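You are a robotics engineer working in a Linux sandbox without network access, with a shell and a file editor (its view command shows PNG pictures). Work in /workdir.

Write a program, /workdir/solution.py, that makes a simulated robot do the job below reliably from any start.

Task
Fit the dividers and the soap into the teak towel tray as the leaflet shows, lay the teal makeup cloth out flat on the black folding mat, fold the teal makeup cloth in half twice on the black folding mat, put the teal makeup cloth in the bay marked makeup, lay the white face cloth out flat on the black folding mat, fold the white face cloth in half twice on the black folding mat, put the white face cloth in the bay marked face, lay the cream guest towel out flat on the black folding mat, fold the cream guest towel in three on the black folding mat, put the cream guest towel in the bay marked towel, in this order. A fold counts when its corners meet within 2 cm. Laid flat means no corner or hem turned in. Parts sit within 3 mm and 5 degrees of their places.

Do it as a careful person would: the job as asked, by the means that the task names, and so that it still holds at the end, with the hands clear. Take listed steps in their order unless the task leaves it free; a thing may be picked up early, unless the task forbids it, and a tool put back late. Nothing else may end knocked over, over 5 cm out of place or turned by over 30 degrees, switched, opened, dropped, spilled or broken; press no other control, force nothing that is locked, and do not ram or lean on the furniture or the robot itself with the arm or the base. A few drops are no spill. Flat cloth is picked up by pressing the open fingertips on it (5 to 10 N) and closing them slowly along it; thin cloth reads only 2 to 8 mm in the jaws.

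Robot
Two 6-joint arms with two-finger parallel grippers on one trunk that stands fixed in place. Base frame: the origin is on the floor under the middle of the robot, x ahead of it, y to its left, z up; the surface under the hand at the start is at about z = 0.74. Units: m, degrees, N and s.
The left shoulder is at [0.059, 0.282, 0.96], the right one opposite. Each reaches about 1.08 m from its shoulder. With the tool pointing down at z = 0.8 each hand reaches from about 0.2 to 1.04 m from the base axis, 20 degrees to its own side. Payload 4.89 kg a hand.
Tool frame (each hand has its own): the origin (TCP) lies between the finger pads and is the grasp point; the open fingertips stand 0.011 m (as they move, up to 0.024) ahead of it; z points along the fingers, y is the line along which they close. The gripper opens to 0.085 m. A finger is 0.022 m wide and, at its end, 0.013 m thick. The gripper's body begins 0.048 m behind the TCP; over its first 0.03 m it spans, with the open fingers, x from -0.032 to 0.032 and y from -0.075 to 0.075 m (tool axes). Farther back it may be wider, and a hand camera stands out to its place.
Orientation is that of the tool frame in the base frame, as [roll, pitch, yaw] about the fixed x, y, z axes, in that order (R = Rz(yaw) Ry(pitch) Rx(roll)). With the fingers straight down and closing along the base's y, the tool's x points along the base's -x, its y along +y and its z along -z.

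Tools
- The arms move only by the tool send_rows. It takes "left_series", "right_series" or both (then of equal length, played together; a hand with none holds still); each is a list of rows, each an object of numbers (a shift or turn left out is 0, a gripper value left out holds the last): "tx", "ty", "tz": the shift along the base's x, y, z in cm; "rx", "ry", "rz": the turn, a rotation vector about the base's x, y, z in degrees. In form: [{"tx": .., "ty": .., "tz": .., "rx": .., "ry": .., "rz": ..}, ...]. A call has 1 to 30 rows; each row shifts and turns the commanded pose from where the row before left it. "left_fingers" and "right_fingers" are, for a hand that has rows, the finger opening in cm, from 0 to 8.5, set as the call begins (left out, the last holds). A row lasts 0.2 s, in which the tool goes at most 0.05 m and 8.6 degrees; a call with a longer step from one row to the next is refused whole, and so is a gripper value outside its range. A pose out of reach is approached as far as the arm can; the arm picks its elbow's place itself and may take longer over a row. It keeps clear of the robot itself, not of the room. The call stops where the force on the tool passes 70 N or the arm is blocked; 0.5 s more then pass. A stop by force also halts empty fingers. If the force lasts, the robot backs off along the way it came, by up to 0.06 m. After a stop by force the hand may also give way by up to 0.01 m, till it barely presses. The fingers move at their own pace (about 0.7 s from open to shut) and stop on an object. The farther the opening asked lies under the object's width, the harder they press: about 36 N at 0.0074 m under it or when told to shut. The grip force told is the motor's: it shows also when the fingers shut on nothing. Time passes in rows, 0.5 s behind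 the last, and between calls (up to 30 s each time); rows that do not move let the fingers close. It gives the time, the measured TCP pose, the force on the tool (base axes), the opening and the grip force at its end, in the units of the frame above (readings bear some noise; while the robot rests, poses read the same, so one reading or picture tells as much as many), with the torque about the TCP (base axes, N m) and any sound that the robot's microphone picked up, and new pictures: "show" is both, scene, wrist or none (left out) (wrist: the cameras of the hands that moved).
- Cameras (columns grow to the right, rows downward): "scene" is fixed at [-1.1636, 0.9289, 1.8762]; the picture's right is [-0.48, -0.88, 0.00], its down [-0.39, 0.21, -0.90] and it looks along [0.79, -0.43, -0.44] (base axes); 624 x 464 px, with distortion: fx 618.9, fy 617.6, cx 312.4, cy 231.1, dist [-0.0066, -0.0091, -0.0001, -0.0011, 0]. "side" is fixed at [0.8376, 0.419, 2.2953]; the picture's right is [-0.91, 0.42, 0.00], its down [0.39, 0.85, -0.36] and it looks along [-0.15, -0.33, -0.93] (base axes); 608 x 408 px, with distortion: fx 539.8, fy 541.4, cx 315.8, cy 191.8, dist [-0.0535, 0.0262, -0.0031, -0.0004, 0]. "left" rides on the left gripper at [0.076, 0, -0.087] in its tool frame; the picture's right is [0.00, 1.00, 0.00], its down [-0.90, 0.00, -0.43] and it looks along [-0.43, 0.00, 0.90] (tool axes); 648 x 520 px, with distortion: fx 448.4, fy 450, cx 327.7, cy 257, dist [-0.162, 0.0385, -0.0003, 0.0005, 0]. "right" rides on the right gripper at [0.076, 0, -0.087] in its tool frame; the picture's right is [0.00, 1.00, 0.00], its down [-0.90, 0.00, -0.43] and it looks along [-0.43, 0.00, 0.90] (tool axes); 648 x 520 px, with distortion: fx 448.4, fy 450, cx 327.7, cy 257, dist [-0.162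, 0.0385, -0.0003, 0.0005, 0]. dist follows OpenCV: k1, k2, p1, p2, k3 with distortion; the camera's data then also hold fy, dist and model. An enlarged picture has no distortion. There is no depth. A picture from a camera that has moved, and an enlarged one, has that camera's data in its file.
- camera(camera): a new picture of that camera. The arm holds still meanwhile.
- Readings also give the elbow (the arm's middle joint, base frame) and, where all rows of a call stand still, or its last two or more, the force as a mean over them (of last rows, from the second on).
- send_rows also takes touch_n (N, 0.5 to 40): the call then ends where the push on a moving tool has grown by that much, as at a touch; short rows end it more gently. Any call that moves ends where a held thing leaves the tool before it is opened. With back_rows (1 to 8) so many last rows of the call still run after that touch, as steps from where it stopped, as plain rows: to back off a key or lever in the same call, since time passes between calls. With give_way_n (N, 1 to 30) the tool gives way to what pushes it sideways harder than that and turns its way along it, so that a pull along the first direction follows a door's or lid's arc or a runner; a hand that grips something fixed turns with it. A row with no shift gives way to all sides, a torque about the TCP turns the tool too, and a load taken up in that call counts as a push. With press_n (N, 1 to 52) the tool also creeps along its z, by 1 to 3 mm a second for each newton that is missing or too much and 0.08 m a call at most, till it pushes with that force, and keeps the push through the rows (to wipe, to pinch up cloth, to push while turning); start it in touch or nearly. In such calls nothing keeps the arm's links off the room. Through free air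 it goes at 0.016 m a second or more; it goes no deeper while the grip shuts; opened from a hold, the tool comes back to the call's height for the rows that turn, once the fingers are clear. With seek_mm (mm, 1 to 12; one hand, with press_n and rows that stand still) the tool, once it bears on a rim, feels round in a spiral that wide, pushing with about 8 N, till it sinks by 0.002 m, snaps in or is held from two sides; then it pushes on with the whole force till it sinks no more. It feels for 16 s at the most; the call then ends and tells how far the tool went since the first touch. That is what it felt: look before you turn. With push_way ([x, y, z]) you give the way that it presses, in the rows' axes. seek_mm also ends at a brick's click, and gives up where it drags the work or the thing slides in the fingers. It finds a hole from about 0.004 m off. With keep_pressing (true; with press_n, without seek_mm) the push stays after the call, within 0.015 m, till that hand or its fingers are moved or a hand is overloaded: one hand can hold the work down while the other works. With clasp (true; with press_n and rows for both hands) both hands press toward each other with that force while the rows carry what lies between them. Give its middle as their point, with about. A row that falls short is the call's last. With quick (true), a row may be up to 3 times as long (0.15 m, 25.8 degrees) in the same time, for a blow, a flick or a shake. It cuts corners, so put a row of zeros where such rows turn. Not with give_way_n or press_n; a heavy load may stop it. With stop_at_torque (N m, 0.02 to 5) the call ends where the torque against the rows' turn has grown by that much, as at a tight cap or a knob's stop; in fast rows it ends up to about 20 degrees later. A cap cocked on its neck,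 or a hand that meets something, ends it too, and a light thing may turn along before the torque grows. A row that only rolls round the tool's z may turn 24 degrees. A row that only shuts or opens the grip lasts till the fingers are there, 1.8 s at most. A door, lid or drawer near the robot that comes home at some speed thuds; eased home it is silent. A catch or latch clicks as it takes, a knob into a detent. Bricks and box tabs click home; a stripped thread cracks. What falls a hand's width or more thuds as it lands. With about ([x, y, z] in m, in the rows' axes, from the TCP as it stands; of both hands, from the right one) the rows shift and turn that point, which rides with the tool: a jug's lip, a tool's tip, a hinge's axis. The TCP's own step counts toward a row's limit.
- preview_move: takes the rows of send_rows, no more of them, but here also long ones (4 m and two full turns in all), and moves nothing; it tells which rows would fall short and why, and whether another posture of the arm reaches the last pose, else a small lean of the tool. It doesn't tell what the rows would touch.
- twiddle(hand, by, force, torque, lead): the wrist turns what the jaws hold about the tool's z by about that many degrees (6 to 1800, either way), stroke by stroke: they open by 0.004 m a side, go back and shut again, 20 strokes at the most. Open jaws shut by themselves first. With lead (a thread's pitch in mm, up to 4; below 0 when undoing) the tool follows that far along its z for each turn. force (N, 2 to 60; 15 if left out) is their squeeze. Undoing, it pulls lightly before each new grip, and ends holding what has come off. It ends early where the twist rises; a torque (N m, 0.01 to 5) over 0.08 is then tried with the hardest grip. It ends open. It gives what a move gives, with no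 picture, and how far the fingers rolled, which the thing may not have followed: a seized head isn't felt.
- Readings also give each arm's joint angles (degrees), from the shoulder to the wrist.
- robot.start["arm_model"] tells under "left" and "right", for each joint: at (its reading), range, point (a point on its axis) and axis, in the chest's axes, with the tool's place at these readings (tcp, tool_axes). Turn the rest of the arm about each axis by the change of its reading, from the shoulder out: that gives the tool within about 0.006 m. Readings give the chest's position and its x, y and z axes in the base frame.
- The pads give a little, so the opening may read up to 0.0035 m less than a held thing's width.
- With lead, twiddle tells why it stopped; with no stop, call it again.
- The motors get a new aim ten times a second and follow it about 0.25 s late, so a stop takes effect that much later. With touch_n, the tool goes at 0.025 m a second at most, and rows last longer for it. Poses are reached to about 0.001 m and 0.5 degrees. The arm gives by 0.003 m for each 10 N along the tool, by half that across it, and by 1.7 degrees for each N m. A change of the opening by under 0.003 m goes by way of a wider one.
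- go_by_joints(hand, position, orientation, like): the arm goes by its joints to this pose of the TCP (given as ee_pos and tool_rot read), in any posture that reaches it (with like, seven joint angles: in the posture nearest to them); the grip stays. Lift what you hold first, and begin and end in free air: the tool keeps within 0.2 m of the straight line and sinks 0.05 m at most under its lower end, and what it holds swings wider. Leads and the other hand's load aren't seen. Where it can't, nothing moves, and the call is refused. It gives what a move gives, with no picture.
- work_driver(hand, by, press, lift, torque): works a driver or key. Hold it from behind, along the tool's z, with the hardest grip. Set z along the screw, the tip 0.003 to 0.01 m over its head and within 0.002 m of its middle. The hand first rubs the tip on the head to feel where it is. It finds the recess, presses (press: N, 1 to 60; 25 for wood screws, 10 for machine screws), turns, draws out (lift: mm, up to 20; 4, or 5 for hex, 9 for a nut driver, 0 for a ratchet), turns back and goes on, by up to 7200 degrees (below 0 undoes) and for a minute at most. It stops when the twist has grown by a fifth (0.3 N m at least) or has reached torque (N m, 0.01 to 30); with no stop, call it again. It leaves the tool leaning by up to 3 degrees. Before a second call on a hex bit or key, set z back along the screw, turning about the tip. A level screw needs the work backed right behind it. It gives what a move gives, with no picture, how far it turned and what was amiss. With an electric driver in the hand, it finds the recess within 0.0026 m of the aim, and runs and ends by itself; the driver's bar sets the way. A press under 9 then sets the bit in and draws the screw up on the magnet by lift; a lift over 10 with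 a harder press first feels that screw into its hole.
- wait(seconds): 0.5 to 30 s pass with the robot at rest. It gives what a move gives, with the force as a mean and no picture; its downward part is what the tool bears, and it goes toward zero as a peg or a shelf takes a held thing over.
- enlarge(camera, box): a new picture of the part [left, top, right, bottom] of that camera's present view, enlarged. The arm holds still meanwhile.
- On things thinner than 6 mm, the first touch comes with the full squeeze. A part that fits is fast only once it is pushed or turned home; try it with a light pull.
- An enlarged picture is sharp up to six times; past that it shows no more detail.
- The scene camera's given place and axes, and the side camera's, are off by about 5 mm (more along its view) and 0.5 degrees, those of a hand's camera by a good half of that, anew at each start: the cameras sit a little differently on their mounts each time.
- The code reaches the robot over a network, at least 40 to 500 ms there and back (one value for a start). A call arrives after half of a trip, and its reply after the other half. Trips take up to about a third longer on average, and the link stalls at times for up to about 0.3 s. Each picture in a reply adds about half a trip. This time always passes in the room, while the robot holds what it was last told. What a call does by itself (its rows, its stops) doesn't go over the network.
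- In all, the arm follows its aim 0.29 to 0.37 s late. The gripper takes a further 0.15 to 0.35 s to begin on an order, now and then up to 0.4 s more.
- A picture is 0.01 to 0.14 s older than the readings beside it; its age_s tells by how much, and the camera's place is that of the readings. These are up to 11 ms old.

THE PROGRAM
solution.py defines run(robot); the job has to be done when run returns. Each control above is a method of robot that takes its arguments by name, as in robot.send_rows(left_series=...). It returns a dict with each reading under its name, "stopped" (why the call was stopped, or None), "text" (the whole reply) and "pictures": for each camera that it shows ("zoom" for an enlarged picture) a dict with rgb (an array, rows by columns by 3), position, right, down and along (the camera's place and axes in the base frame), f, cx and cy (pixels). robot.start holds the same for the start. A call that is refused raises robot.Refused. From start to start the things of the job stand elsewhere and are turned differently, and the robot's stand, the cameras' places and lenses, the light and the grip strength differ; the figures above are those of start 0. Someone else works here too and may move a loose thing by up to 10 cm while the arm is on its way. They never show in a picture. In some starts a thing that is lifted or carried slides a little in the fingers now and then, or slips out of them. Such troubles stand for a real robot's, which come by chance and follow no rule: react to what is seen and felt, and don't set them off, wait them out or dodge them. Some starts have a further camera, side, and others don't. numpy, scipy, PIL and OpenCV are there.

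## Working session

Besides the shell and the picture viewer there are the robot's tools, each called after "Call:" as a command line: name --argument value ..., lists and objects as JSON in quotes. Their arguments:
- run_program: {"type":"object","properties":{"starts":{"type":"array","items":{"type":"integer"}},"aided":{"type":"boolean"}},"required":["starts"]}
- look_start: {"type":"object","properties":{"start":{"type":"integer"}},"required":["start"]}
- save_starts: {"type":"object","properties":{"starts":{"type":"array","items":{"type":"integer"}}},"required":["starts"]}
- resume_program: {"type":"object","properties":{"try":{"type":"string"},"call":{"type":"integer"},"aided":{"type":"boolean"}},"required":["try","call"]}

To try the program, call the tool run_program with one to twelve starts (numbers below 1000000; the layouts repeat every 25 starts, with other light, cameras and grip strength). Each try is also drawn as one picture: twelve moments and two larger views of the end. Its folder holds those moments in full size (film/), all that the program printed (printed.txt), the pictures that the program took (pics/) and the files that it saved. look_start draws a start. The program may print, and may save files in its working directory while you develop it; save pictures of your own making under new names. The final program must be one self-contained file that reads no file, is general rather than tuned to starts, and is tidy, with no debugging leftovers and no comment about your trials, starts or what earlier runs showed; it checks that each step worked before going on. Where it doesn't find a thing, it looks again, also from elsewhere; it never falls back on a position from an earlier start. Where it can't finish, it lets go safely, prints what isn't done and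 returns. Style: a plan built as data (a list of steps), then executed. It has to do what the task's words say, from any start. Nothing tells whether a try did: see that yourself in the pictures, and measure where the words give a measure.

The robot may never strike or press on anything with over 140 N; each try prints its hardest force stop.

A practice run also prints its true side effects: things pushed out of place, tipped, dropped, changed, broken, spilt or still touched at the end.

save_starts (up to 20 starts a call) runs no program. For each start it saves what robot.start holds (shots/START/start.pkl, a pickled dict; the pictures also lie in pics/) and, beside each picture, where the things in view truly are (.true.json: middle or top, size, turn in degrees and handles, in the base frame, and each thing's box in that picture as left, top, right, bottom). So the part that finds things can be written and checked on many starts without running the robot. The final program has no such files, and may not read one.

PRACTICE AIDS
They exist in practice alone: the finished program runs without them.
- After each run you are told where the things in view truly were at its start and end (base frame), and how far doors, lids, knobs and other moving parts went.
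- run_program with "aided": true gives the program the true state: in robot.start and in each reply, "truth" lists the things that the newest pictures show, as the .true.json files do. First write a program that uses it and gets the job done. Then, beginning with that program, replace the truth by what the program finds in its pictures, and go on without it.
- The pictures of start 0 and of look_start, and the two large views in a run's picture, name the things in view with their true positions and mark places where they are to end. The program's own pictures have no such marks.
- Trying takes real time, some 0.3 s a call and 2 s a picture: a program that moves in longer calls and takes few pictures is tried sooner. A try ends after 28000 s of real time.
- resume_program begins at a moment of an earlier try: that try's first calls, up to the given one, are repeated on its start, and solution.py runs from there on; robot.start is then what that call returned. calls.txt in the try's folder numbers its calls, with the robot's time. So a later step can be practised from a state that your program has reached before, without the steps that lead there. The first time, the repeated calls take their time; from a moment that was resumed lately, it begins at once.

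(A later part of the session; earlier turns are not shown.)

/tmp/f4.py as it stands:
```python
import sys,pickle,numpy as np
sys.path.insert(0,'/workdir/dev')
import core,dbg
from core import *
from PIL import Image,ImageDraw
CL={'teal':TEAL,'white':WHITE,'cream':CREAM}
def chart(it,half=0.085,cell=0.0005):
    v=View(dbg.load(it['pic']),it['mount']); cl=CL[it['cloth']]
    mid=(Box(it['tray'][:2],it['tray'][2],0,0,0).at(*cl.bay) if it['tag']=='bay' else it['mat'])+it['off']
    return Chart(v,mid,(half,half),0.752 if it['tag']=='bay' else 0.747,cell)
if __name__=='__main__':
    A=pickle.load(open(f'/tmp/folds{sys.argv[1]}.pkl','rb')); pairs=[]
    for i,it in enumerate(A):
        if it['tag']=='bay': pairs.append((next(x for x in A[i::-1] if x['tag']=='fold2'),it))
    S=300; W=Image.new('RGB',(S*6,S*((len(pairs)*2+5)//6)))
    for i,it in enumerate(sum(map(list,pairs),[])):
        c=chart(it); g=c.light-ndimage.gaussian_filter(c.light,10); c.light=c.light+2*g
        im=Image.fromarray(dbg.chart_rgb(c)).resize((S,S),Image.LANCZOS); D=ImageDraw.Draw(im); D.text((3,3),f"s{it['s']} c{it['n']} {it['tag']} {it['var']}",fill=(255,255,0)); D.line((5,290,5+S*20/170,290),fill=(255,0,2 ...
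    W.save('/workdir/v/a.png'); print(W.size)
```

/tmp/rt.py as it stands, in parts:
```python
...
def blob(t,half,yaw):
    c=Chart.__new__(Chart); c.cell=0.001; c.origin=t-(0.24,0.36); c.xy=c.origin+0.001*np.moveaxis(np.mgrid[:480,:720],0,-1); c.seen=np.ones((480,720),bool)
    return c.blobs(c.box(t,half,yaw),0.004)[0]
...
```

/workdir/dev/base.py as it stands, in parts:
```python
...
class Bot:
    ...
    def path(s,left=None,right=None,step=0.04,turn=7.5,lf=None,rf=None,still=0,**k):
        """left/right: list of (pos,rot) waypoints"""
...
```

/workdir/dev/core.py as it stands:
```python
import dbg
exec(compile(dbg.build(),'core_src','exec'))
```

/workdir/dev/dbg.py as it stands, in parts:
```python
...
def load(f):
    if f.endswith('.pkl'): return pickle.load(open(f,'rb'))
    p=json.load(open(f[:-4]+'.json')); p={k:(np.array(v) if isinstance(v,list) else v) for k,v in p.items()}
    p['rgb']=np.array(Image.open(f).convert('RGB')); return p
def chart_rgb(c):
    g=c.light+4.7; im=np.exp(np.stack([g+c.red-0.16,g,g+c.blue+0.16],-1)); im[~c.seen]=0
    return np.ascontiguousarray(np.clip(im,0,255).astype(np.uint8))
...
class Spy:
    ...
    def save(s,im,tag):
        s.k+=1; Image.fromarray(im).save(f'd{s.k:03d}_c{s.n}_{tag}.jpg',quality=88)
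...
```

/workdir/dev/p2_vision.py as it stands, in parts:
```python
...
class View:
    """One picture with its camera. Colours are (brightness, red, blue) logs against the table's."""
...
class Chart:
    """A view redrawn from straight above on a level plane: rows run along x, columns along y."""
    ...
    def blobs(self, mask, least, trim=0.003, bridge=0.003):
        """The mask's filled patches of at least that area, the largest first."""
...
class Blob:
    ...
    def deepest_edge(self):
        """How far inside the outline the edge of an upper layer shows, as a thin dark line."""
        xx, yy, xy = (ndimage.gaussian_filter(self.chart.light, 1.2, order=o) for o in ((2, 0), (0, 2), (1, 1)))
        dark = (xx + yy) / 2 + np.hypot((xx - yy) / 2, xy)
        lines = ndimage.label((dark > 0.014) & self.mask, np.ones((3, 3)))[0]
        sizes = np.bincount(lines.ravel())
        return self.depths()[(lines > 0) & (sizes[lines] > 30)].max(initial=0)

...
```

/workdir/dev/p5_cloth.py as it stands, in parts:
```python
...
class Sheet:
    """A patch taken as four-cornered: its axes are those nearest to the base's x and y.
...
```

View /workdir/v/a.png

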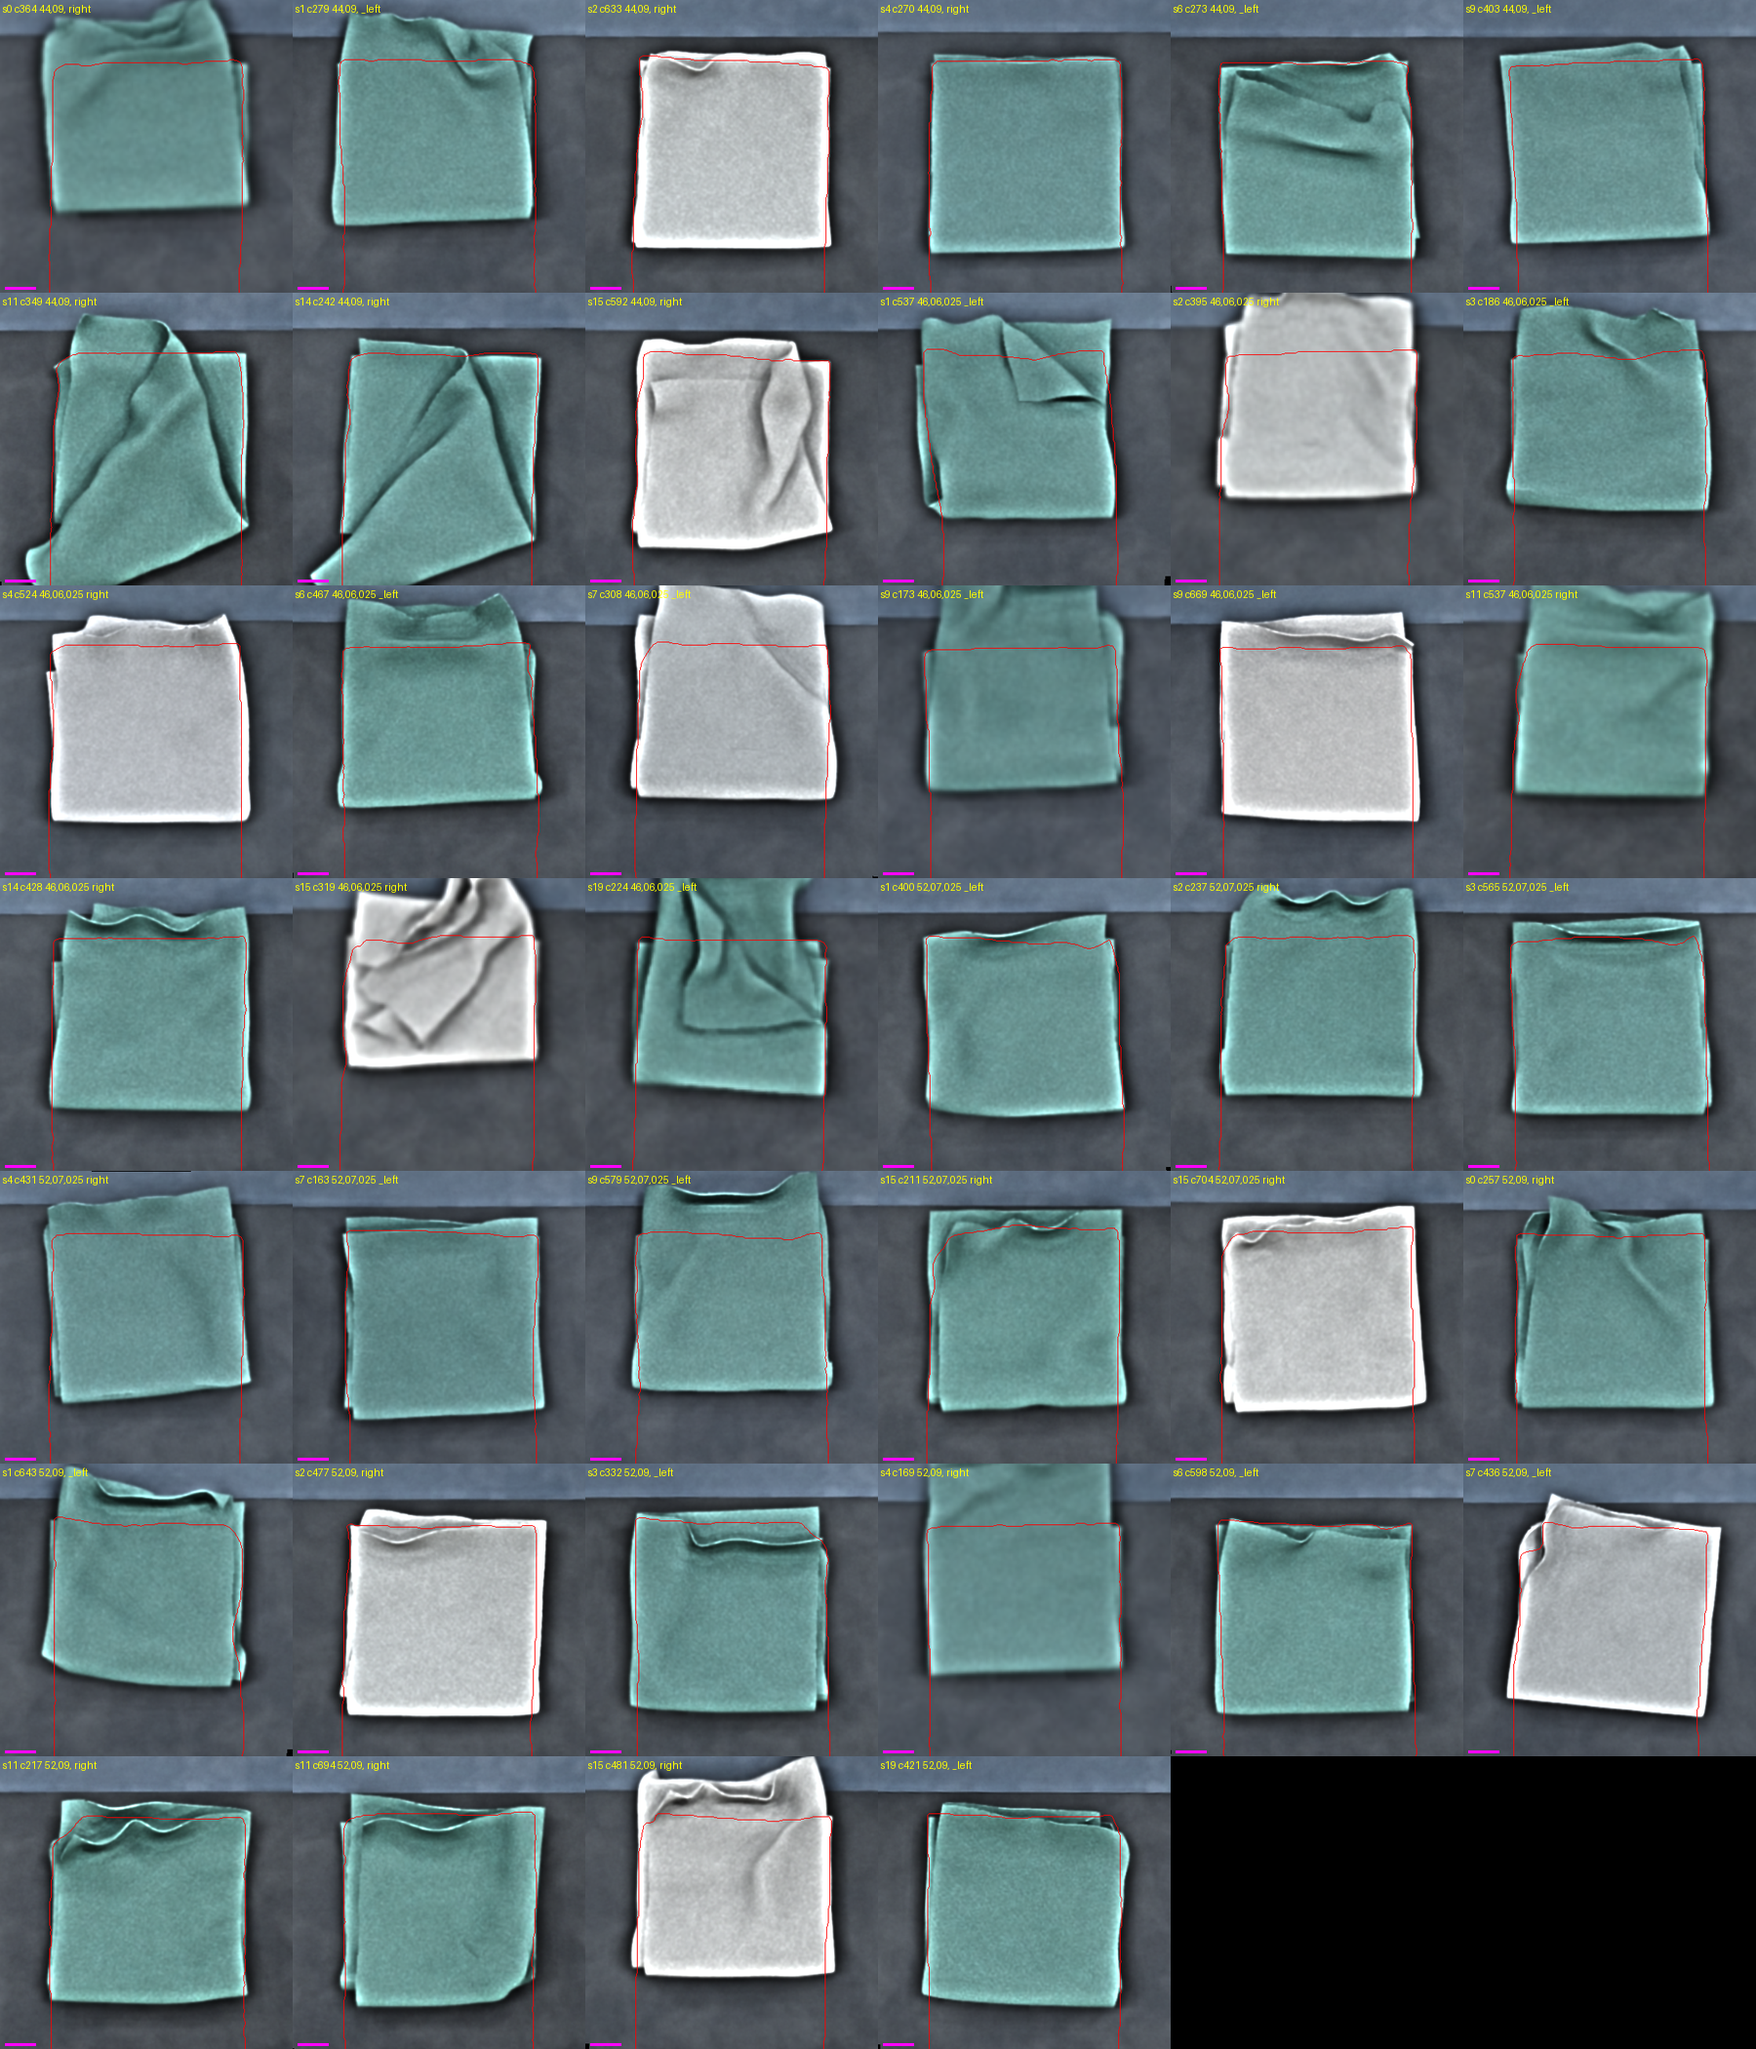

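```bash
cd /workdir; cat dev/driver021.txt; grep -n -A32 "def fold_again" dev/old_p5f.txt; ls runs/021_start1 | tr '\n' ' '; ls runs/020_start1 | tr '\n' ' '
```

```text
import sys,os; sys.path.insert(0,'/workdir/dev')
import core,dbg,truth,numpy as np,itertools
from core import *
STARTS=[0,1,2,3,4,6,7,9,11,14,15,19]
SECOND=[dict(second='across',w2=0.044,w2b=0.042,inset2=0.006),
        dict(second='over',w2=0.048,low2=0.006,height=0.008),
        dict(second='diag',w2=0.048,low2=0.018,height=0,skew2=35),
        dict(second='across',w2=0.038,w2b=0.055,inset2=0.010),
        dict(second='one',w2=0.052,low2=0.012,height=0.009)]
STOW=[dict(w3=0.058,flip=True,low=0.014),dict(w3=0.058,flip=False,low=0.008),dict(w3=0.068,flip=True,low=0.010)]
def run(robot):
    spy=dbg.Spy(robot); dbg.hook(core,spy); n=STARTS.index(dbg.layout()) if dbg.layout() in STARTS else dbg.layout()
    core.dice=np.random.default_rng(n); dbg.LIMIT[0]=1100
    def main():
        a=Arms(spy); e=Eyes(a); e.calibrate(); t=TrayWork(a,e); w=ClothWork(a,e,t); dbg.snaps(core,spy,a,e)
        def attempt(f,*args):
            try: f(*args); return True
            except Trouble as x: spy.say('TROUBLE',f.__name__,x); print(f.__name__,str(x)[:40],end='; '); a.clear_away()
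        if not os.environ.get('NORIGID'):
          for part in (LONG,SHORT,SOAP): attempt(t.fit,part) or attempt(t.fit,part) or attempt(t.fit,part)
        else: t.find_tray()
        if n==0 and not os.environ.get('FAKE'):
            for dy in (0.1,-0.1):
                try: spy.save(e.view('right',np.array([1.05,-0.43+dy]),0.3,0,0.87,55).rgb,'leaflet')
                except Trouble: pass
        k=3*n
        for i,(cloth,times) in enumerate(((CREAM,1),(TEAL,1),(WHITE,1)) if n%2 else ((TEAL,2),(WHITE,2))):
            while times>0:
                core.V.clear(); core.V.update(SECOND[k%5]); core.V.update(STOW[(n//2+i)%3]); k+=cloth is not CREAM
                spy.say('CLOTH',cloth.name,core.V); dbg.TAG[0]='heap'
                if not attempt(w.lay_flat,cloth,20): continue
                dbg.TAG[0]='flat'
                good=attempt(w.fold_in_three if cloth is CREAM else w.fold_twice,cloth); dbg.TAG[0]='pick'
                times=max(times-1,0 if good or os.environ.get('FAKE') else 1)
            attempt(w.stow,cloth)
        a.travel({h:e.parked(h) for h in HANDS})
    dbg.guarded(spy,main)
calls.txt d001_c87_heap.jpg d002_c89_heap.jpg d003_c99_drag.jpg d004_c111_drag.jpg d005_c121_drag.jpg d006_c133_drag.jpg d007_c147_drag.jpg d008_c159_drag.jpg d009_c171_drag.jpg d010_c183_drag.jpg d011_c193_drag.jpg d012_c205_drag.jpg d013_c215_drag.jpg d014_c227_drag.jpg d015_c238_whole.jpg d016_c249_drag.jpg d017_c259_part.jpg d018_c272_whole.jpg d019_c283_whole.jpg d020_c285_flat.jpg d021_c298_fold3.jpg d022_c300_inspect.jpg d023_c304_pick.jpg d024_c312_Zgrip3.jpg d025_c314_Zhang3.jpg d026_c315_Whang3.jpg d027_c318_Zlaid3.jpg d028_c322_bay.jpg d029_c323_Zbay.jpg d030_c325_heap.jpg d031_c327_heap.jpg d032_c337_drag.jpg d033_c350_whole.jpg d034_c363_whole.jpg d035_c379_part.jpg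 d036_c390_whole.jpg d037_c410_iron.jpg d038_c424_fail.jpg d039_c436_part.jpg d040_c449_whole.jpg d041_c460_whole.jpg d042_c468_iron.jpg d043_c470_iron.jpg d044_c483_whole.jpg d045_c503_iron.jpg film film.png log.txt pics printed.txt solution.py calls.txt d001_c116_heap.jpg d002_c118_heap.jpg d003_c127_drag.jpg d004_c139_drag.jpg d005_c149_part.jpg d006_c164_whole.jpg d007_c181_whole.jpg d008_c198_whole.jpg d009_c214_whole.jpg d010_c225_whole.jpg d011_c236_whole.jpg d012_c252_whole.jpg d013_c267_whole.jpg d014_c278_drag.jpg d015_c295_whole.jpg d016_c297_whole.jpg d017_c313_whole.jpg d018_c325_whole.jpg d019_c342_whole.jpg d020_c354_stretch.jpg d021_c367_drag.jpg d022_c377_drag.jpg d023_c392_flat.jpg d024_c397_heap.jpg d025_c414_whole.jpg d026_c416_whole.jpg d027_c431_whole.jpg film film.png log.txt pics printed.txt solution.py 
```

```bash
cd /workdir; grep -n -A75 "def fold_twice" runs/021_start1/solution.py dev/old_p5f.txt | cut -d- -f3- | head -130; sed -n '/c242_/,$p' /dev/null; grep -n -A16 "^# again" runs/022_start2/log.txt | head -40 | cut -c1-230
```

```text
dev/old_p5f.txt:515:    def fold_twice(self, cloth):
        side = 1 if self.mat[1] < 0.03 else -1
        snap(None, "first")
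        self.fold_first(Sheet(self.look(cloth)), side)
        snap(None, "fold1")
        sheet = Sheet(self.look(cloth, 0.36))
        note("ONCE", 1000 * sheet.sides, 1000 * sheet.diagonals, 1000 * sheet.dents, 1000 * (sheet.middle - self.mat))
        if np.abs(sheet.sides - (0.243, 0.122, 0.243, 0.122)).max() > 0.017:
            raise Trouble("the first fold is crooked")
        open_side = -side * sheet.y
        (self.fold_across if V["second"] == "across" else self.fold_over)(sheet, open_side, V["w2"])
        snap(None, "fold2")
        sheet = Sheet(self.look(cloth, 0.3))
        note("TWICE", 1000 * sheet.sides, 1000 * sheet.diagonals, 1000 * sheet.dents, 1000 * (sheet.middle - self.mat))
        snap("inspect", sheet.middle, -self.crease + 0.6 * open_side)
        if np.abs(sheet.size - 0.122).max() > 0.022:
            raise Trouble("the second fold is crooked")

    def fold_in_three(self, cloth):
        """Lifts the line a third of the way along and lays it on the far end, so that the towel lies in a Z."""
        arms = self.arms
        sheet = Sheet(self.look(cloth))
        third = sheet.size[1] / 3
        f = sheet.y * (1 if self.mat[1] < 0.03 else -1)
        line = sheet.middle - f * third / 2
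        crease = line + f * third

        def stations(hold):
            return [(line + f * third * 0.3, MAT + third * 0.7, hold.angle, 0.003),
                    (crease - f * 0.005, MAT + third - 0.008, hold.angle, 0.003),
                    (crease + f * (third - 0.015) * 0.7, MAT + third * 0.6, hold.angle, 0.003),
                    (crease + f * (third - 0.02), MAT + 0.018, hold.angle, 0.003, -25 * f)]

        hold, route = best_route(*[sheet.blob.exit(line, s * sheet.x) - 0.022 * s * sheet.x for s in (1, -1)], stations)
        note("three", hold.angle, hold.twists, [q[4:] for q in route[0].values()])
        self.pinch(route[0], 0.042)
        arms.go(tracks(route[1:3]), speed=0.1, rest=2)
        arms.go(tracks(route[3:]), speed=0.1)
        self.slip_out(f, route[2])
        self.crease = -X
        cloth.place = crease + f * third / 2
        snap(None, "fold3")
        sheet = Sheet(self.look(cloth, 0.36))
        note("THREE", 1000 * sheet.sides, 1000 * sheet.diagonals, 1000 * sheet.dents, 1000 * (sheet.middle - self.mat))
        snap("inspect", sheet.middle - 0.08 * X, -X)
        if np.abs(sheet.size - (0.245, 0.108)).max() > 0.022:
            raise Trouble("the fold is crooked")

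    # -- putting away

    def stow(self, cloth):
        """Scoops up one end of the folded cloth, carries it hanging and trails it into its bay."""
        arms, hand, opening = self.arms, "right", V["w3"]
        self.trays.find_tray()
        tray = self.trays.tray
        sheet = Sheet(self.look(cloth, 0.4))
        inward = -sheet.x * np.sign(sheet.x @ self.crease)
        length, depth = sheet.size[0], scoop_depth(opening)
        hang = length - depth
        q = pose(sheet.blob.exit(sheet.middle, -inward) + depth * inward, MAT + 0.06, heading(sheet.x) + 90)
        self.pinch({hand: shifted(leaned(hand, q, way(q[3])), z=-0.06)}, opening, inward, 3, 3, least=0.004)
        snap("grip3")
        f = way(tray.yaw) * np.sign(inward[0]) * (1 if V["flip"] else -1)
        bay, yaw, high = tray.at(*cloth.bay), tray.yaw + 90, TRAY_RIM + hang + 0.035
        over = bay - f * (length / 2 - 0.05)
        arms.go({hand: [leaned(hand, p) for p in (pose(q[:2] + 0.3 * hang * inward, MAT + 0.7 * hang, q[3]),
                                                  pose(q[:2] + 0.5 * hang * inward, high, q[3]))]}, speed=0.12)
        snap("hang3")
        arms.go({hand: [leaned(hand, p) for p in (pose((q[:2] + over) / 2, high, yaw), pose(over, high, yaw))]}, speed=0.16, rest=2)
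        end = bay + f * (length / 2 - depth - 0.006)
        arms.go({hand: [leaned(hand, p) for p in (pose(over, TRAY_FLOOR + hang + 0.022, yaw),
                                                  pose(bay - f * (length / 2 + 0.004), TRAY_FLOOR + hang + 0.012, yaw),
                                                  pose(end - 0.035 * f, TRAY_FLOOR + 0.035, yaw),
                                                  pose(end, TRAY_FLOOR + V["low"], yaw))]}, speed=0.08)
        snap("laid3")
        self.let_go([hand], 0.045)
327:# again [array([89.509,  0.   ,  0.   ]), array([89.509,  0.   ,  0.   ]), array([89.509,  0.   ,  0.   ]), array([89.509,  0.   ,  0.   ]), array([89.509,  0.   ,  0.   ])]
328-225 t=476.5 (3) 12 {'right_fingers': 5.2} L [0.4461,0.2602,1.045] [180,0,120] F[0.4,-0.4,-0.9] w0.0203 g0.1 R [0.748,-0.1609,0.8273] [177,0,-90] F[0.0,0.3,-0.2] w0.052 g0.0 
329-226 t=477.9 (1) 3  R [0.7486,-0.1593,0.7726] [178,0,-90] F[-0.6,0.6,-0.4] w0.052 g0.1 
330-227 t=479.5 (3) 4 {'press_n': 7} R [0.7487,-0.1594,0.7644] [178,0,-90] F[-1.5,-0.3,8.2] w0.0525 g2.4 
331-228 t=480.8 (4) 3 {'right_fingers': np.float64(3.83), 'press_n': 7} R [0.7443,-0.1594,0.7664] [178,0,-90] F[4.3,0.3,7.5] w0.0392 g2.2 
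332-229 t=482.9 (5) 3 {'right_fingers': np.float64(2.47), 'press_n': 7} R [0.736,-0.1592,0.7677] [178,0,-90] F[0.9,0.6,8.9] w0.0244 g0.6 
333-230 t=484.2 (3) 3 {'right_fingers': np.float64(1.1), 'press_n': 7} R [0.7296,-0.1596,0.7689] [178,0,-90] F[3.8,0.0,7.0] w0.0102 g1.4 
334-231 t=486.6 (5) 4 {'right_fingers': 0, 'press_n': 7} R [0.7279,-0.1586,0.7693] [178,0,-90] F[-0.3,2.8,6.5] w0.0035 g34.2 
335-# closed [('right', 0.0035, 34.2)]
336-# pinched 0.052 [('right', 0.0035, 34.2, 2)]
337-232 t=489.9 (9) 13  R [0.5606,-0.1601,0.781] [180,0,-91] F[0.3,0.0,0.4] w0.0035 g35.0 
338-233 t=491.7 (4) 1 {'right_fingers': 5.0} R [0.5605,-0.1601,0.781] [180,0,-91] F[-0.1,-0.7,0.4] w0.0506 g0.1 
339-234 t=493.9 (5) 7  R [0.4952,-0.158,0.7698] [180,0,-90] F[0.1,-0.8,0.9] w0.0506 g0.0 
340-235 t=495.1 (2) 2  R [0.4972,-0.159,0.8403] [180,0,-90] F[0.6,0.5,-0.4] w0.0506 g0.1 
341-236 t=498.3 (2) 12 {'right_fingers': 8.5} L [0.4458,0.2603,1.0432] [-180,0,120] F[0.2,0.8,-0.2] w0.0203 g0.0 R [0.6321,-0.1574,0.9385] [-180,-14,180] F[-0.5,0.5,-0.3] w0.0851 g0.1 
342-237 camera {'camera': 'right'}
343-# FOLDED [130.594 121.007 130.832 130.159] [179.442 182.955] [3.649 4.889 2.807 0.964] [0.624 2.936 9.653 4.315] 0.011 [-89.194  63.695]
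--
549:# again [array([89.682,  0.   ,  0.   ]), array([89.682,  0.   ,  0.   ]), array([89.682,  0.   ,  0.   ]), array([89.682,  0.   ,  0.   ]), array([89.682,  0.   ,  0.   ])]
550-381 t=851.7 (3) 12 {'right_fingers': 4.6} L [0.4462,0.2568,1.0451] [-180,0,120] F[0.1,0.1,-0.4] w0.0205 g0.0 R [0.7495,-0.1631,0.8266] [178,0,-90] F[0.7,-0.1,0.1] w0.046 g0.0 
551-382 t=853.1 (2) 3  R [0.748,-0.1615,0.7719] [177,0,-90] F[-0.2,0.5,0.4] w0.046 g0.1 
552-383 t=854.7 (4) 4 {'press_n': 7} R [0.7481,-0.1614,0.7655] [178,0,-90] F[-0.4,-0.6,10.5] w0.0465 g1.4 
553-384 t=856.0 (4) 3 {'right_fingers': np.float64(3.43), 'press_n': 7} R [0.7446,-0.1615,0.767] [178,0,-90] F[4.6,0.2,6.7] w0.0354 g1.8 
554-385 t=858.1 (6) 3 {'right_fingers': np.float64(2.27), 'press_n': 7} R [0.7377,-0.1612,0.7679] [177,0,-90] F[2.2,-0.1,9.2] w0.022 g1.5 
555-386 t=859.4 (4) 3 {'right_fingers': np.float64(1.1), 'press_n': 7} R [0.732,-0.1612,0.7686] [178,0,-91] F[2.9,0.5,4.7] w0.0104 g3.3 
556-387 t=861.4 (9) 4 {'right_fingers': 0, 'press_n': 7} R [0.7316,-0.1609,0.7686] [178,0,-90] F[0.9,-0.1,6.7] w0.0033 g34.4 
557-# closed [('right', 0.0033, 34.4)]
558-# pinched 0.046 [('right', 0.0033, 34.4, 2)]
559-388 t=865.2 (14) 15  R [0.5526,-0.1608,0.7812] [180,0,-90] F[-0.6,0.3,0.5] w0.0033 g35.1 
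560-389 t=866.9 (5) 1 {'right_fingers': 5.0} R [0.5526,-0.1607,0.7813] [180,0,-90] F[0.6,-0.2,-0.1] w0.0497 g0.1 
561-390 t=869.1 (9) 7  R [0.4894,-0.1612,0.7682] [-180,0,-90] F[-0.1,0.5,0.3] w0.0497 g0.4 
562-391 t=870.2 (3) 2  R [0.4894,-0.1618,0.8382] [180,0,-90] F[-0.2,-0.5,-0.2] w0.0497 g0.0 
563-392 t=873.4 (3) 12 {'right_fingers': 8.5} L [0.446,0.2577,1.0438] [180,0,120] F[-0.8,-0.4,-0.3] w0.0205 g0.0 R [0.6331,-0.1622,0.9405] [-180,-15,180] F[-0.9,0.0,-0.1] w0.0851 g0.1 
564-393 camera {'camera': 'right'}
565-394 t=876.4 (2) 7 {'right_fingers': 8.5} L [0.4459,0.26,1.0446] [-180,0,120] F[-0.1,-0.6,0.3] w0.0205 g0.1 R [0.5985,-0.1602,1.236] [-180,-14,180] F[-0.1,0.3,1.0] w0.0851 g0.1 
--
667:# again [array([90.11,  0.  ,  0.  ]), array([90.11,  0.  ,  0.  ]), array([90.11,  0.  ,  0.  ]), array([90.11,  0.  ,  0.  ]), array([90.11,  0.  ,  0.  ])]
668-465 t=1043.8 (2) 12 {'right_fingers': 5.2} L [0.4466,0.2591,1.0442] [-180,0,120] F[0.3,-0.9,-0.2] w0.0204 g0.0 R [0.745,-0.1589,0.8249] [177,0,-90] F[0.4,0.4,-0.1] w0.0521 g0.0 
669-466 t=1045.2 (1) 3  R [0.7445,-0.162,0.7728] [178,0,-90] F[0.8,0.6,0.2] w0.0521 g0.1 
670-467 t=1046.8 (2) 4 {'press_n': 7} R [0.7445,-0.1621,0.7644] [178,0,-90] F[-1.1,-0.5,8.0] w0.0521 g1.8 
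```

```bash
cd /workdir; grep -H "^# BAY" runs/022_*/log.txt | sed 's/runs.022_//; s/.log.txt//' | cut -c1-200; for s in 2 7; do grep -B22 -m1 "^# BAY" runs/022_start$s/log.txt | cut -c1-210; done
```

```text
start1:# BAY [102.521 117.711 114.371 123.942] [4.138 5.125 0.859 5.256] [2.5   2.154 0.277 3.194] 0.005 [-7.952  1.826]
start1:# BAY [117.06  112.133 116.883 125.947] [ 2.08   6.011 12.649  0.994] [ 2.557  1.639 12.232  3.765] 0.039 [-6.406 -0.775]
start15:# BAY [128.043 124.261 127.639 123.656] [1.555 1.729 2.971 2.233] [2.201 6.565 3.912 5.451] 0.018681541692269404 [-16.871   4.201]
start2:# BAY [112.346 116.77  119.738 124.798] [ 3.814  6.188  1.594 11.564] [ 4.888  3.184 13.131  3.783] 0.012041594578792296 [-15.828   3.834]
start2:# BAY [105.69  131.048 106.838 111.658] [3.839 6.11  9.997 9.375] [0.913 6.477 6.704 3.331] 0.011 [-25.665  -0.176]
start3:# BAY [130.371 121.531 124.784 121.015] [1.963 1.105 3.641 2.279] [1.54  6.171 1.981 0.534] 0.023 [-16.685  -0.517]
start4:# BAY [102.803 122.162 119.795 123.975] [1.74  3.083 2.36  2.568] [2.104 4.097 4.095 6.024] 0.018439088914585774 [1.031 0.585]
start4:# BAY [112.603 118.856 116.61  126.687] [2.734 2.65  1.844 5.529] [0.505 2.288 0.813 4.864] 0.0 [-17.684   1.09 ]
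start4:# BAY [106.229 122.439 126.303 123.105] [ 2.438  2.973  2.193 13.773] [ 0.425  6.25  10.842  1.843] 0.0 [-22.067   1.503]
start6:# BAY [106.432 126.773 104.639 123.146] [ 1.081 12.05   3.989  9.64 ] [ 7.732 15.945 13.783  2.902] 0.029698484809834995 [-7.116  2.477]
start7:# BAY [109.56  129.819 129.056 123.074] [1.946 2.26  3.155 1.315] [ 3.261  1.47  11.951  3.702] 0.006 [-21.111   4.349]
start9:# BAY [108.002 119.748 112.829 127.403] [ 9.251  3.011  7.407 10.338] [1.823 4.905 8.264 0.571] 0.005656854249492381 [-27.154   1.192]
242 camera {'camera': 'right'}
# tray 0.9027162194252014 [ 0.688 -0.599] -0.14854416148782554 1.0
243 t=509.0 (2) 12 {'right_fingers': 8.5} L [0.4447,0.2665,1.0453] [-180,0,120] F[-0.7,0.3,0.6] w0.0203 g0.0 R [0.6116,-0.1531,0.9373] [-180,-14,180] F[-0.9,0.2,0.8] w0.0851 g0.2 
244 camera {'camera': 'right'}
# FOLDED [131.452 120.886 130.098 130.348] [178.924 183.585] [3.217 4.191 3.909 0.983] [0.107 2.747 9.409 4.221] 0.011 [-88.614  63.683]
245 t=512.8 (2) 12 {'right_fingers': 5.8} L [0.4458,0.2623,1.0435] [180,0,120] F[-1.3,-0.2,-0.3] w0.0203 g0.1 R [0.599,-0.1576,0.8289] [177,0,-92] F[0.4,0.0,0.9] w0.0584 g0.0 
246 t=514.2 (1) 3  R [0.5993,-0.1577,0.771] [177,0,-92] F[-0.4,0.0,0.1] w0.0584 g0.0 
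247 t=515.8 (3) 4 {'press_n': 7} R [0.5987,-0.1574,0.7638] [177,0,-92] F[-2.2,-0.2,8.9] w0.0587 g2.8 
248 t=517.3 (4) 4 {'right_fingers': np.float64(4.23), 'press_n': 7} R [0.5919,-0.1574,0.7665] [177,0,-92] F[1.1,-1.9,6.9] w0.0429 g1.5 
249 t=519.5 (6) 4 {'right_fingers': np.float64(2.67), 'press_n': 7} R [0.584,-0.157,0.7687] [177,0,-92] F[1.7,-1.2,9.1] w0.0269 g1.0 
250 t=521.7 (7) 4 {'right_fingers': np.float64(1.1), 'press_n': 7} R [0.577,-0.1566,0.7698] [177,0,-92] F[3.9,-0.6,7.9] w0.0133 g11.9 
251 t=524.1 (8) 4 {'right_fingers': 0, 'press_n': 7} R [0.5761,-0.1567,0.77] [177,0,-92] F[2.7,-1.3,7.9] w0.0116 g34.5 
# closed [('right', 0.0116, 34.5)]
# pinched 0.058 [('right', 0.0116, 34.5, 3)]
252 t=526.5 (9) 8  R [0.531,-0.1549,0.9301] [-180,0,-92] F[-0.5,0.0,0.3] w0.0042 g10.5 
253 t=530.7 (11) 17  R [0.7636,-0.5234,0.9342] [180,0,-90] F[0.1,-0.8,0.5] w0.0042 g11.1 
254 t=534.7 (13) 16  R [0.7912,-0.5249,0.7779] [-180,0,-90] F[0.4,0.3,0.1] w0.0042 g11.0 
255 t=536.2 (4) 1 {'right_fingers': 4.5} R [0.7912,-0.525,0.778] [-180,0,-90] F[0.0,0.2,0.1] w0.0448 g0.1 
256 t=537.4 (3) 2  R [0.7882,-0.5232,0.8483] [-180,0,-90] F[0.4,0.5,1.6] w0.0448 g0.1 
257 t=540.6 (2) 12 {'right_fingers': 8.5} L [0.4453,0.1994,1.0444] [180,0,120] F[-0.2,0.2,-0.7] w0.0203 g0.0 R [0.817,-0.5235,1.0041] [180,-15,-180] F[0.2,0.6,-0.1] w0.0846 g0.1 
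258 camera {'camera': 'right'}
259 enlarge {'camera': 'scene', 'box': [368, 183, 419, 224]}
# BAY [112.346 116.77  119.738 124.798] [ 3.814  6.188  1.594 11.564] [ 4.888  3.184 13.131  3.783] 0.012041594578792296 [-15.828   3.834]
168 camera {'camera': 'right'}
# tray 0.8748595714569092 [ 0.589 -0.4  ] 0.09170967813437678 1.0
169 t=397.5 (2) 10 {'left_fingers': 8.5} L [0.5248,-0.0059,0.9402] [180,-14,-180] F[-0.8,-0.6,1.1] w0.085 g0.0 R [0.4018,-0.4418,1.0452] [-180,0,-120] F[-0.4,0.1,-1.0] w0.0846 g0.0 
170 camera {'camera': 'left'}
# FOLDED [122.452 125.026 132.276 127.104] [179.002 179.264] [2.578 4.216 1.787 1.15 ] [1.805 0.834 1.698 5.26 ] 0.01 [-70.964  16.846]
171 t=401.9 (2) 11 {'right_fingers': 5.8} L [0.4006,0.4152,1.044] [-180,0,120] F[-0.1,0.4,0.1] w0.085 g0.0 R [0.5142,-0.0043,0.8287] [177,0,-90] F[0.2,0.3,0.3] w0.058 g0.1 
172 t=403.6 (1) 3  R [0.5136,-0.0049,0.7703] [177,0,-90] F[-0.9,0.6,0.9] w0.058 g0.0 
173 t=405.4 (3) 4 {'press_n': 7} R [0.5139,-0.0048,0.7639] [177,0,-90] F[-0.6,-2.9,11.4] w0.0587 g2.1 
174 t=407.2 (5) 4 {'right_fingers': np.float64(4.23), 'press_n': 7} R [0.5079,-0.0048,0.7663] [177,0,-90] F[4.3,0.4,8.4] w0.0435 g2.0 
175 t=409.1 (5) 4 {'right_fingers': np.float64(2.67), 'press_n': 7} R [0.4989,-0.0047,0.7688] [177,0,-90] F[1.8,-0.8,6.2] w0.0268 g1.5 
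176 t=410.9 (6) 4 {'right_fingers': np.float64(1.1), 'press_n': 7} R [0.4918,-0.0046,0.7699] [177,0,-90] F[4.3,1.0,7.1] w0.0107 g3.1 
177 t=413.8 (10) 4 {'right_fingers': 0, 'press_n': 7} R [0.4917,-0.0042,0.7701] [177,0,-90] F[3.2,0.8,5.5] w0.0046 g39.8 
# closed [('right', 0.0046, 39.8)]
# pinched 0.058 [('right', 0.0046, 39.8, 3)]
178 t=416.6 (10) 8  R [0.4471,-0.0052,0.9252] [180,0,-90] F[-0.7,-0.3,-0.1] w0.0046 g40.2 
179 t=420.6 (12) 15  R [0.6662,-0.3244,0.9307] [180,0,-90] F[-0.8,0.4,-0.7] w0.0046 g39.7 
180 t=424.9 (14) 16  R [0.6888,-0.3226,0.7791] [-180,0,-90] F[-1.3,-0.2,-0.2] w0.0046 g40.0 
181 t=426.7 (5) 1 {'right_fingers': 4.5} R [0.6887,-0.3227,0.7793] [-180,0,-90] F[0.3,-0.2,0.3] w0.0452 g0.1 
182 t=428.2 (3) 2  R [0.6874,-0.3252,0.8477] [180,0,-90] F[-0.6,-0.2,-0.2] w0.0452 g0.0 
183 t=431.8 (2) 12 {'right_fingers': 8.5} L [0.4,0.3979,1.044] [-180,0,120] F[0.4,0.1,0.1] w0.085 g0.0 R [0.7177,-0.3238,1.0052] [180,-14,-180] F[-0.2,-0.1,-0.4] w0.0857 g0.1 
184 camera {'camera': 'right'}
185 enlarge {'camera': 'scene', 'box': [324, 170, 401, 231]}
# BAY [109.56  129.819 129.056 123.074] [1.946 2.26  3.155 1.315] [ 3.261  1.47  11.951  3.702] 0.006 [-21.111   4.349]
```

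```bash
cd /workdir; grep -H "^# P " runs/022_*/log.txt | grep -v "done:" | sed 's/runs.022_//; s/.log.txt:# P//; s/[0-9]* s, //' | cut -d' ' -f2- | sed 's/[0-9]\+/N/g' | cut -c1-150 | sort | uniq -c | sort -rn | head -40; for f in runs/022_*/log.txt; do grep -B7 -E "^# P .*half again.*(caught|left the|held)" $f | cut -c1-260; done
```

```text
     23    stopped in row N (left hand): the held thing left the tool; the commanded pose is now the measured one
     16 failed: fold the teal makeup cloth in half again: folded, its sides are N, N, N, N mm and its layers N mm apart
     11 Stopping: the job has taken too long
      8 failed: fold the white face cloth in half again: folded, its sides are N, N, N, N mm and its layers N mm apart
      6 failed: fold the teal makeup cloth in half: folded once, its sides are N, N, N, N mm
      5    stopped in row N (right hand): the held thing left the tool; the commanded pose is now the measured one
      3 failed: put the teal makeup cloth in its bay: the pinch is empty
      3 failed: fit the soap: the soap is not between the fingers
      2 failed: put the teal makeup cloth in its bay: in its bay, its sides are N, N, N, N mm
      2 failed: put the teal makeup cloth in its bay: folded, its sides are N, N, N, N mm and its layers N mm apart
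      2 failed: fit the long divider: the long divider did not go down
      1 failed: put the white face cloth in its bay: the pinch is empty
      1 failed: put the white face cloth in its bay: folded, its sides are N, N, N, N mm and its layers N mm apart
      1 failed: put the teal makeup cloth in its bay: it does not lie within its bay
      1 failed: lay the teal makeup cloth out flat: it won't lie flat
      1 failed: fold the white face cloth in half: folded once, its sides are N, N, N, N mm
      1 failed: fold the white face cloth in half again: stopped in row N (right hand): the held thing left the tool; the commanded pose is now the measured o
      1 failed: fold the white face cloth in half again: a fingertip is caught
      1 failed: fold the teal makeup cloth in half again: a fingertip is caught
      1 failed: fit the short divider: the short divider is not between the fingers
      1    stopped in row N (left hand): the force on the tool passed its limit at N N (the readings are from after the stop); the commanded pose is now the m
# again [array([90.484,  0.   ,  0.   ]), array([90.484,  0.   ,  0.   ]), array([90.484,  0.   ,  0.   ]), array([90.484,  0.   ,  0.   ]), array([90.484,  0.   ,  0.   ])]
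232 t=468.1 (2) 12 {'right_fingers': 5.2} L [0.3989,0.3893,1.044] [-180,0,120] F[-0.1,-0.5,-0.6] w0.0205 g0.0 R [0.6986,-0.0298,0.8247] [178,0,-90] F[0.1,0.5,0.0] w0.0523 g0.2 
233 t=469.4 (1) 3  R [0.6959,-0.0299,0.7733] [177,0,-90] F[0.4,0.7,0.9] w0.0523 g0.0 
234 t=470.9 (2) 4 {'press_n': 7} R [0.6956,-0.0299,0.7645] [178,0,-90] F[-0.5,-2.3,5.3] w0.0523 g0.8 
235 t=472.2 (3) 3 {'right_fingers': np.float64(3.83), 'press_n': 7} R [0.6915,-0.0296,0.7662] [178,0,-90] F[5.0,-0.9,8.7] w0.039 g2.2 
236 t=473.5 (3) 3 {'right_fingers': np.float64(2.47), 'press_n': 7} R [0.6827,-0.0294,0.768] [178,0,-90] F[2.5,0.0,6.0] w0.0236 g0.6 
237 t=475.6 (4) 3 {'right_fingers': np.float64(1.1), 'press_n': 7} R [0.6761,-0.0286,0.7675] [178,0,-89] F[3.2,1.6,7.2] w0.0255 g0.2 
# P 476 s, failed: fold the teal makeup cloth in half again: a fingertip is caught
459 camera {'camera': 'right'}
# ONCE [250.893 124.243 248.028 123.147] [282.517 274.302] [4.112 3.379 3.936 2.212] [2.928 3.384 7.853 1.918] 0.0 [-1.386 58.366]
# again [array([89.742,  0.   ,  0.   ]), array([89.742,  0.   ,  0.   ]), array([89.742,  0.   ,  0.   ]), array([89.742,  0.   ,  0.   ]), array([89.742,  0.   ,  0.   ])]
460 t=1038.2 (2) 12 {'right_fingers': 5.2} L [0.4437,0.3586,1.045] [-180,0,120] F[0.5,-0.3,-0.1] w0.0202 g0.2 R [0.7477,-0.0617,0.8276] [178,0,-90] F[-0.3,0.4,0.5] w0.0521 g0.0 
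461 t=1039.7 (1) 3  R [0.7484,-0.0618,0.7723] [177,0,-90] F[-1.2,-1.2,-0.2] w0.0521 g0.0 
462 t=1041.3 (3) 4 {'press_n': 7} R [0.7491,-0.0617,0.7646] [178,0,-90] F[-1.7,-1.4,8.7] w0.0523 g1.8 
463 t=1044.0 (5) 3 {'right_fingers': np.float64(3.83), 'press_n': 7} R [0.7427,-0.0618,0.7665] [178,0,-90] F[1.8,0.0,6.6] w0.0385 g2.6 stopped in row 3 (right hand): the held thing left the tool; the commanded pose is now the measured one
# P 1044 s, failed: fold the white face cloth in half again: stopped in row 3 (right hand): the held thing left the tool; the commanded pose is now the measured one
--
# again [array([89.477,  0.   ,  0.   ]), array([89.477,  0.   ,  0.   ]), array([89.477,  0.   ,  0.   ]), array([89.477,  0.   ,  0.   ]), array([89.477,  0.   ,  0.   ])]
569 t=1296.1 (2) 12 {'right_fingers': 4.4} L [0.4429,0.358,1.0437] [-180,0,120] F[-0.1,-0.4,-0.6] w0.0206 g0.2 R [0.7508,-0.0641,0.8272] [177,0,-91] F[-0.3,-0.5,0.8] w0.0444 g0.0 
570 t=1297.5 (1) 3  R [0.7504,-0.062,0.7719] [178,0,-90] F[0.8,-0.1,-0.3] w0.0444 g0.1 
571 t=1299.1 (2) 4 {'press_n': 7} R [0.7509,-0.0623,0.7659] [178,0,-90] F[-0.5,-1.5,9.1] w0.0449 g1.4 
572 t=1300.4 (3) 3 {'right_fingers': np.float64(3.3), 'press_n': 7} R [0.7475,-0.062,0.7669] [178,0,-90] F[3.9,-1.5,6.5] w0.0331 g1.4 
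573 t=1301.8 (3) 3 {'right_fingers': np.float64(2.2), 'press_n': 7} R [0.7419,-0.062,0.7681] [178,0,-90] F[2.9,-0.8,7.2] w0.0213 g1.3 
574 t=1304.1 (6) 3 {'right_fingers': np.float64(1.1), 'press_n': 7} R [0.7353,-0.0615,0.7677] [178,0,-91] F[1.0,1.9,6.0] w0.0251 g0.0 
# P 1304 s, failed: fold the white face cloth in half again: a fingertip is caught
```

```bash
cd /workdir; cat > /tmp/f6.py <<'E'
import sys,pickle,numpy as np
sys.path[:0]=['/workdir/dev','/tmp']
import core,dbg
from core import *
from PIL import Image,ImageDraw
from f4 import CL
A=pickle.load(open(f'/tmp/folds{sys.argv[1]}.pkl','rb')); P=[]
for i,it in enumerate(A):
    if it['tag']=='fold1' and not (A[i-1]['tag']=='fold1' and A[i-1]['s']==it['s'] and it['n']-A[i-1]['n']<4):
        v=View(dbg.load(it['pic']),it['mount']); cl=CL[it['cloth']]
        c=Chart(v,it['mat']+it['off'],(0.145,0.085),MAT+0.002); b=c.blobs(cl.colour(c),0.005)[0]; s=Sheet(b)
        bad=max(np.abs(s.sides-np.tile((0.247,0.124),2))/np.tile((0.012,0.008),2)); P.append((max(bad,b.deepest_edge()/0.014,s.blunt.max()/0.012),it,c,s))
P.sort(key=lambda p:-p[0]); print(len(P)); P=P[:20]
W=Image.new('RGB',(170*10,290*2))
for i,(bad,it,c,s) in enumerate(P):
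    e=s.blob.deepest_edge(); g=c.light-ndimage.gaussian_filter(c.light,5); c.light=c.light+2*g
    im=Image.fromarray(dbg.chart_rgb(c)); D=ImageDraw.Draw(im); D.text((3,3),f"s{it['s']} c{it['n']} {it['pic'][-9:-4]}",fill=(255,255,0)); W.paste(im,(i%10*170,i//10*290))
    print(it['s'],it['n'],round(bad,2),np.round(1000*s.sides),np.round(1000*s.blunt),np.round(1000*s.dents),round(1000*e))
W.save('/workdir/v/a.png')
E
python /tmp/f6.py 022
```

```text
67
11 472 2.09 [243. 107. 250. 129.] [4. 2. 4. 5.] [18.  3.  5.  2.] 0
19 406 1.88 [247. 127. 250. 121.] [5. 6. 1. 1.] [3. 2. 2. 1.] 26
14 343 1.74 [251. 117. 259. 110.] [10.  3.  8.  6.] [4. 2. 7. 4.] 20
3 429 1.5 [263. 127. 245. 118.] [18.  9.  2.  1.] [7. 3. 4. 1.] 14
11 204 1.37 [244. 127. 248. 126.] [ 3.  0. 16. 10.] [3. 1. 4. 2.] 11
7 610 1.36 [253. 120. 231. 119.] [16.  0.  8.  5.] [3. 2. 7. 7.] 0
11 200 1.34 [245. 127. 247. 126.] [ 4.  0. 16. 10.] [2. 2. 4. 2.] 10
19 587 1.3 [242. 115. 252. 123.] [6. 6. 1. 1.] [ 4.  4. 12.  2.] 18
19 207 1.29 [249. 123. 244. 123.] [ 4.  4.  1. 14.] [3. 1. 3. 2.] 18
6 368 1.28 [232. 126. 258. 127.] [2. 1. 4. 2.] [2. 2. 1. 2.] 1
7 423 1.27 [240. 119. 247. 123.] [ 1.  2. 15.  4.] [6. 2. 8. 3.] 16
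7 419 1.27 [240. 119. 247. 123.] [ 1.  1. 15.  4.] [6. 2. 8. 3.] 17
11 332 1.23 [252. 123. 245. 125.] [ 2.  3.  8. 15.] [3. 1. 5. 1.] 4
11 336 1.21 [252. 123. 245. 125.] [ 3.  2.  8. 15.] [3. 1. 5. 1.] 2
19 203 1.19 [249. 123. 245. 123.] [ 2.  2.  1. 14.] [3. 2. 4. 2.] 16
15 194 1.08 [255. 122. 249. 123.] [ 3.  3. 13.  6.] [2. 5. 6. 5.] 1
9 325 1.06 [234. 123. 247. 123.] [5. 5. 0. 3.] [5. 1. 3. 3.] 7
6 452 1.0 [246. 124. 248. 127.] [10.  2.  1.  0.] [8. 2. 2. 1.] 14
9 156 0.98 [246. 125. 243. 124.] [12.  4.  0.  2.] [4. 2. 3. 1.] 0
1 522 0.96 [242. 116. 247. 118.] [2. 6. 5. 1.] [ 5.  5. 12.  4.] 9
```

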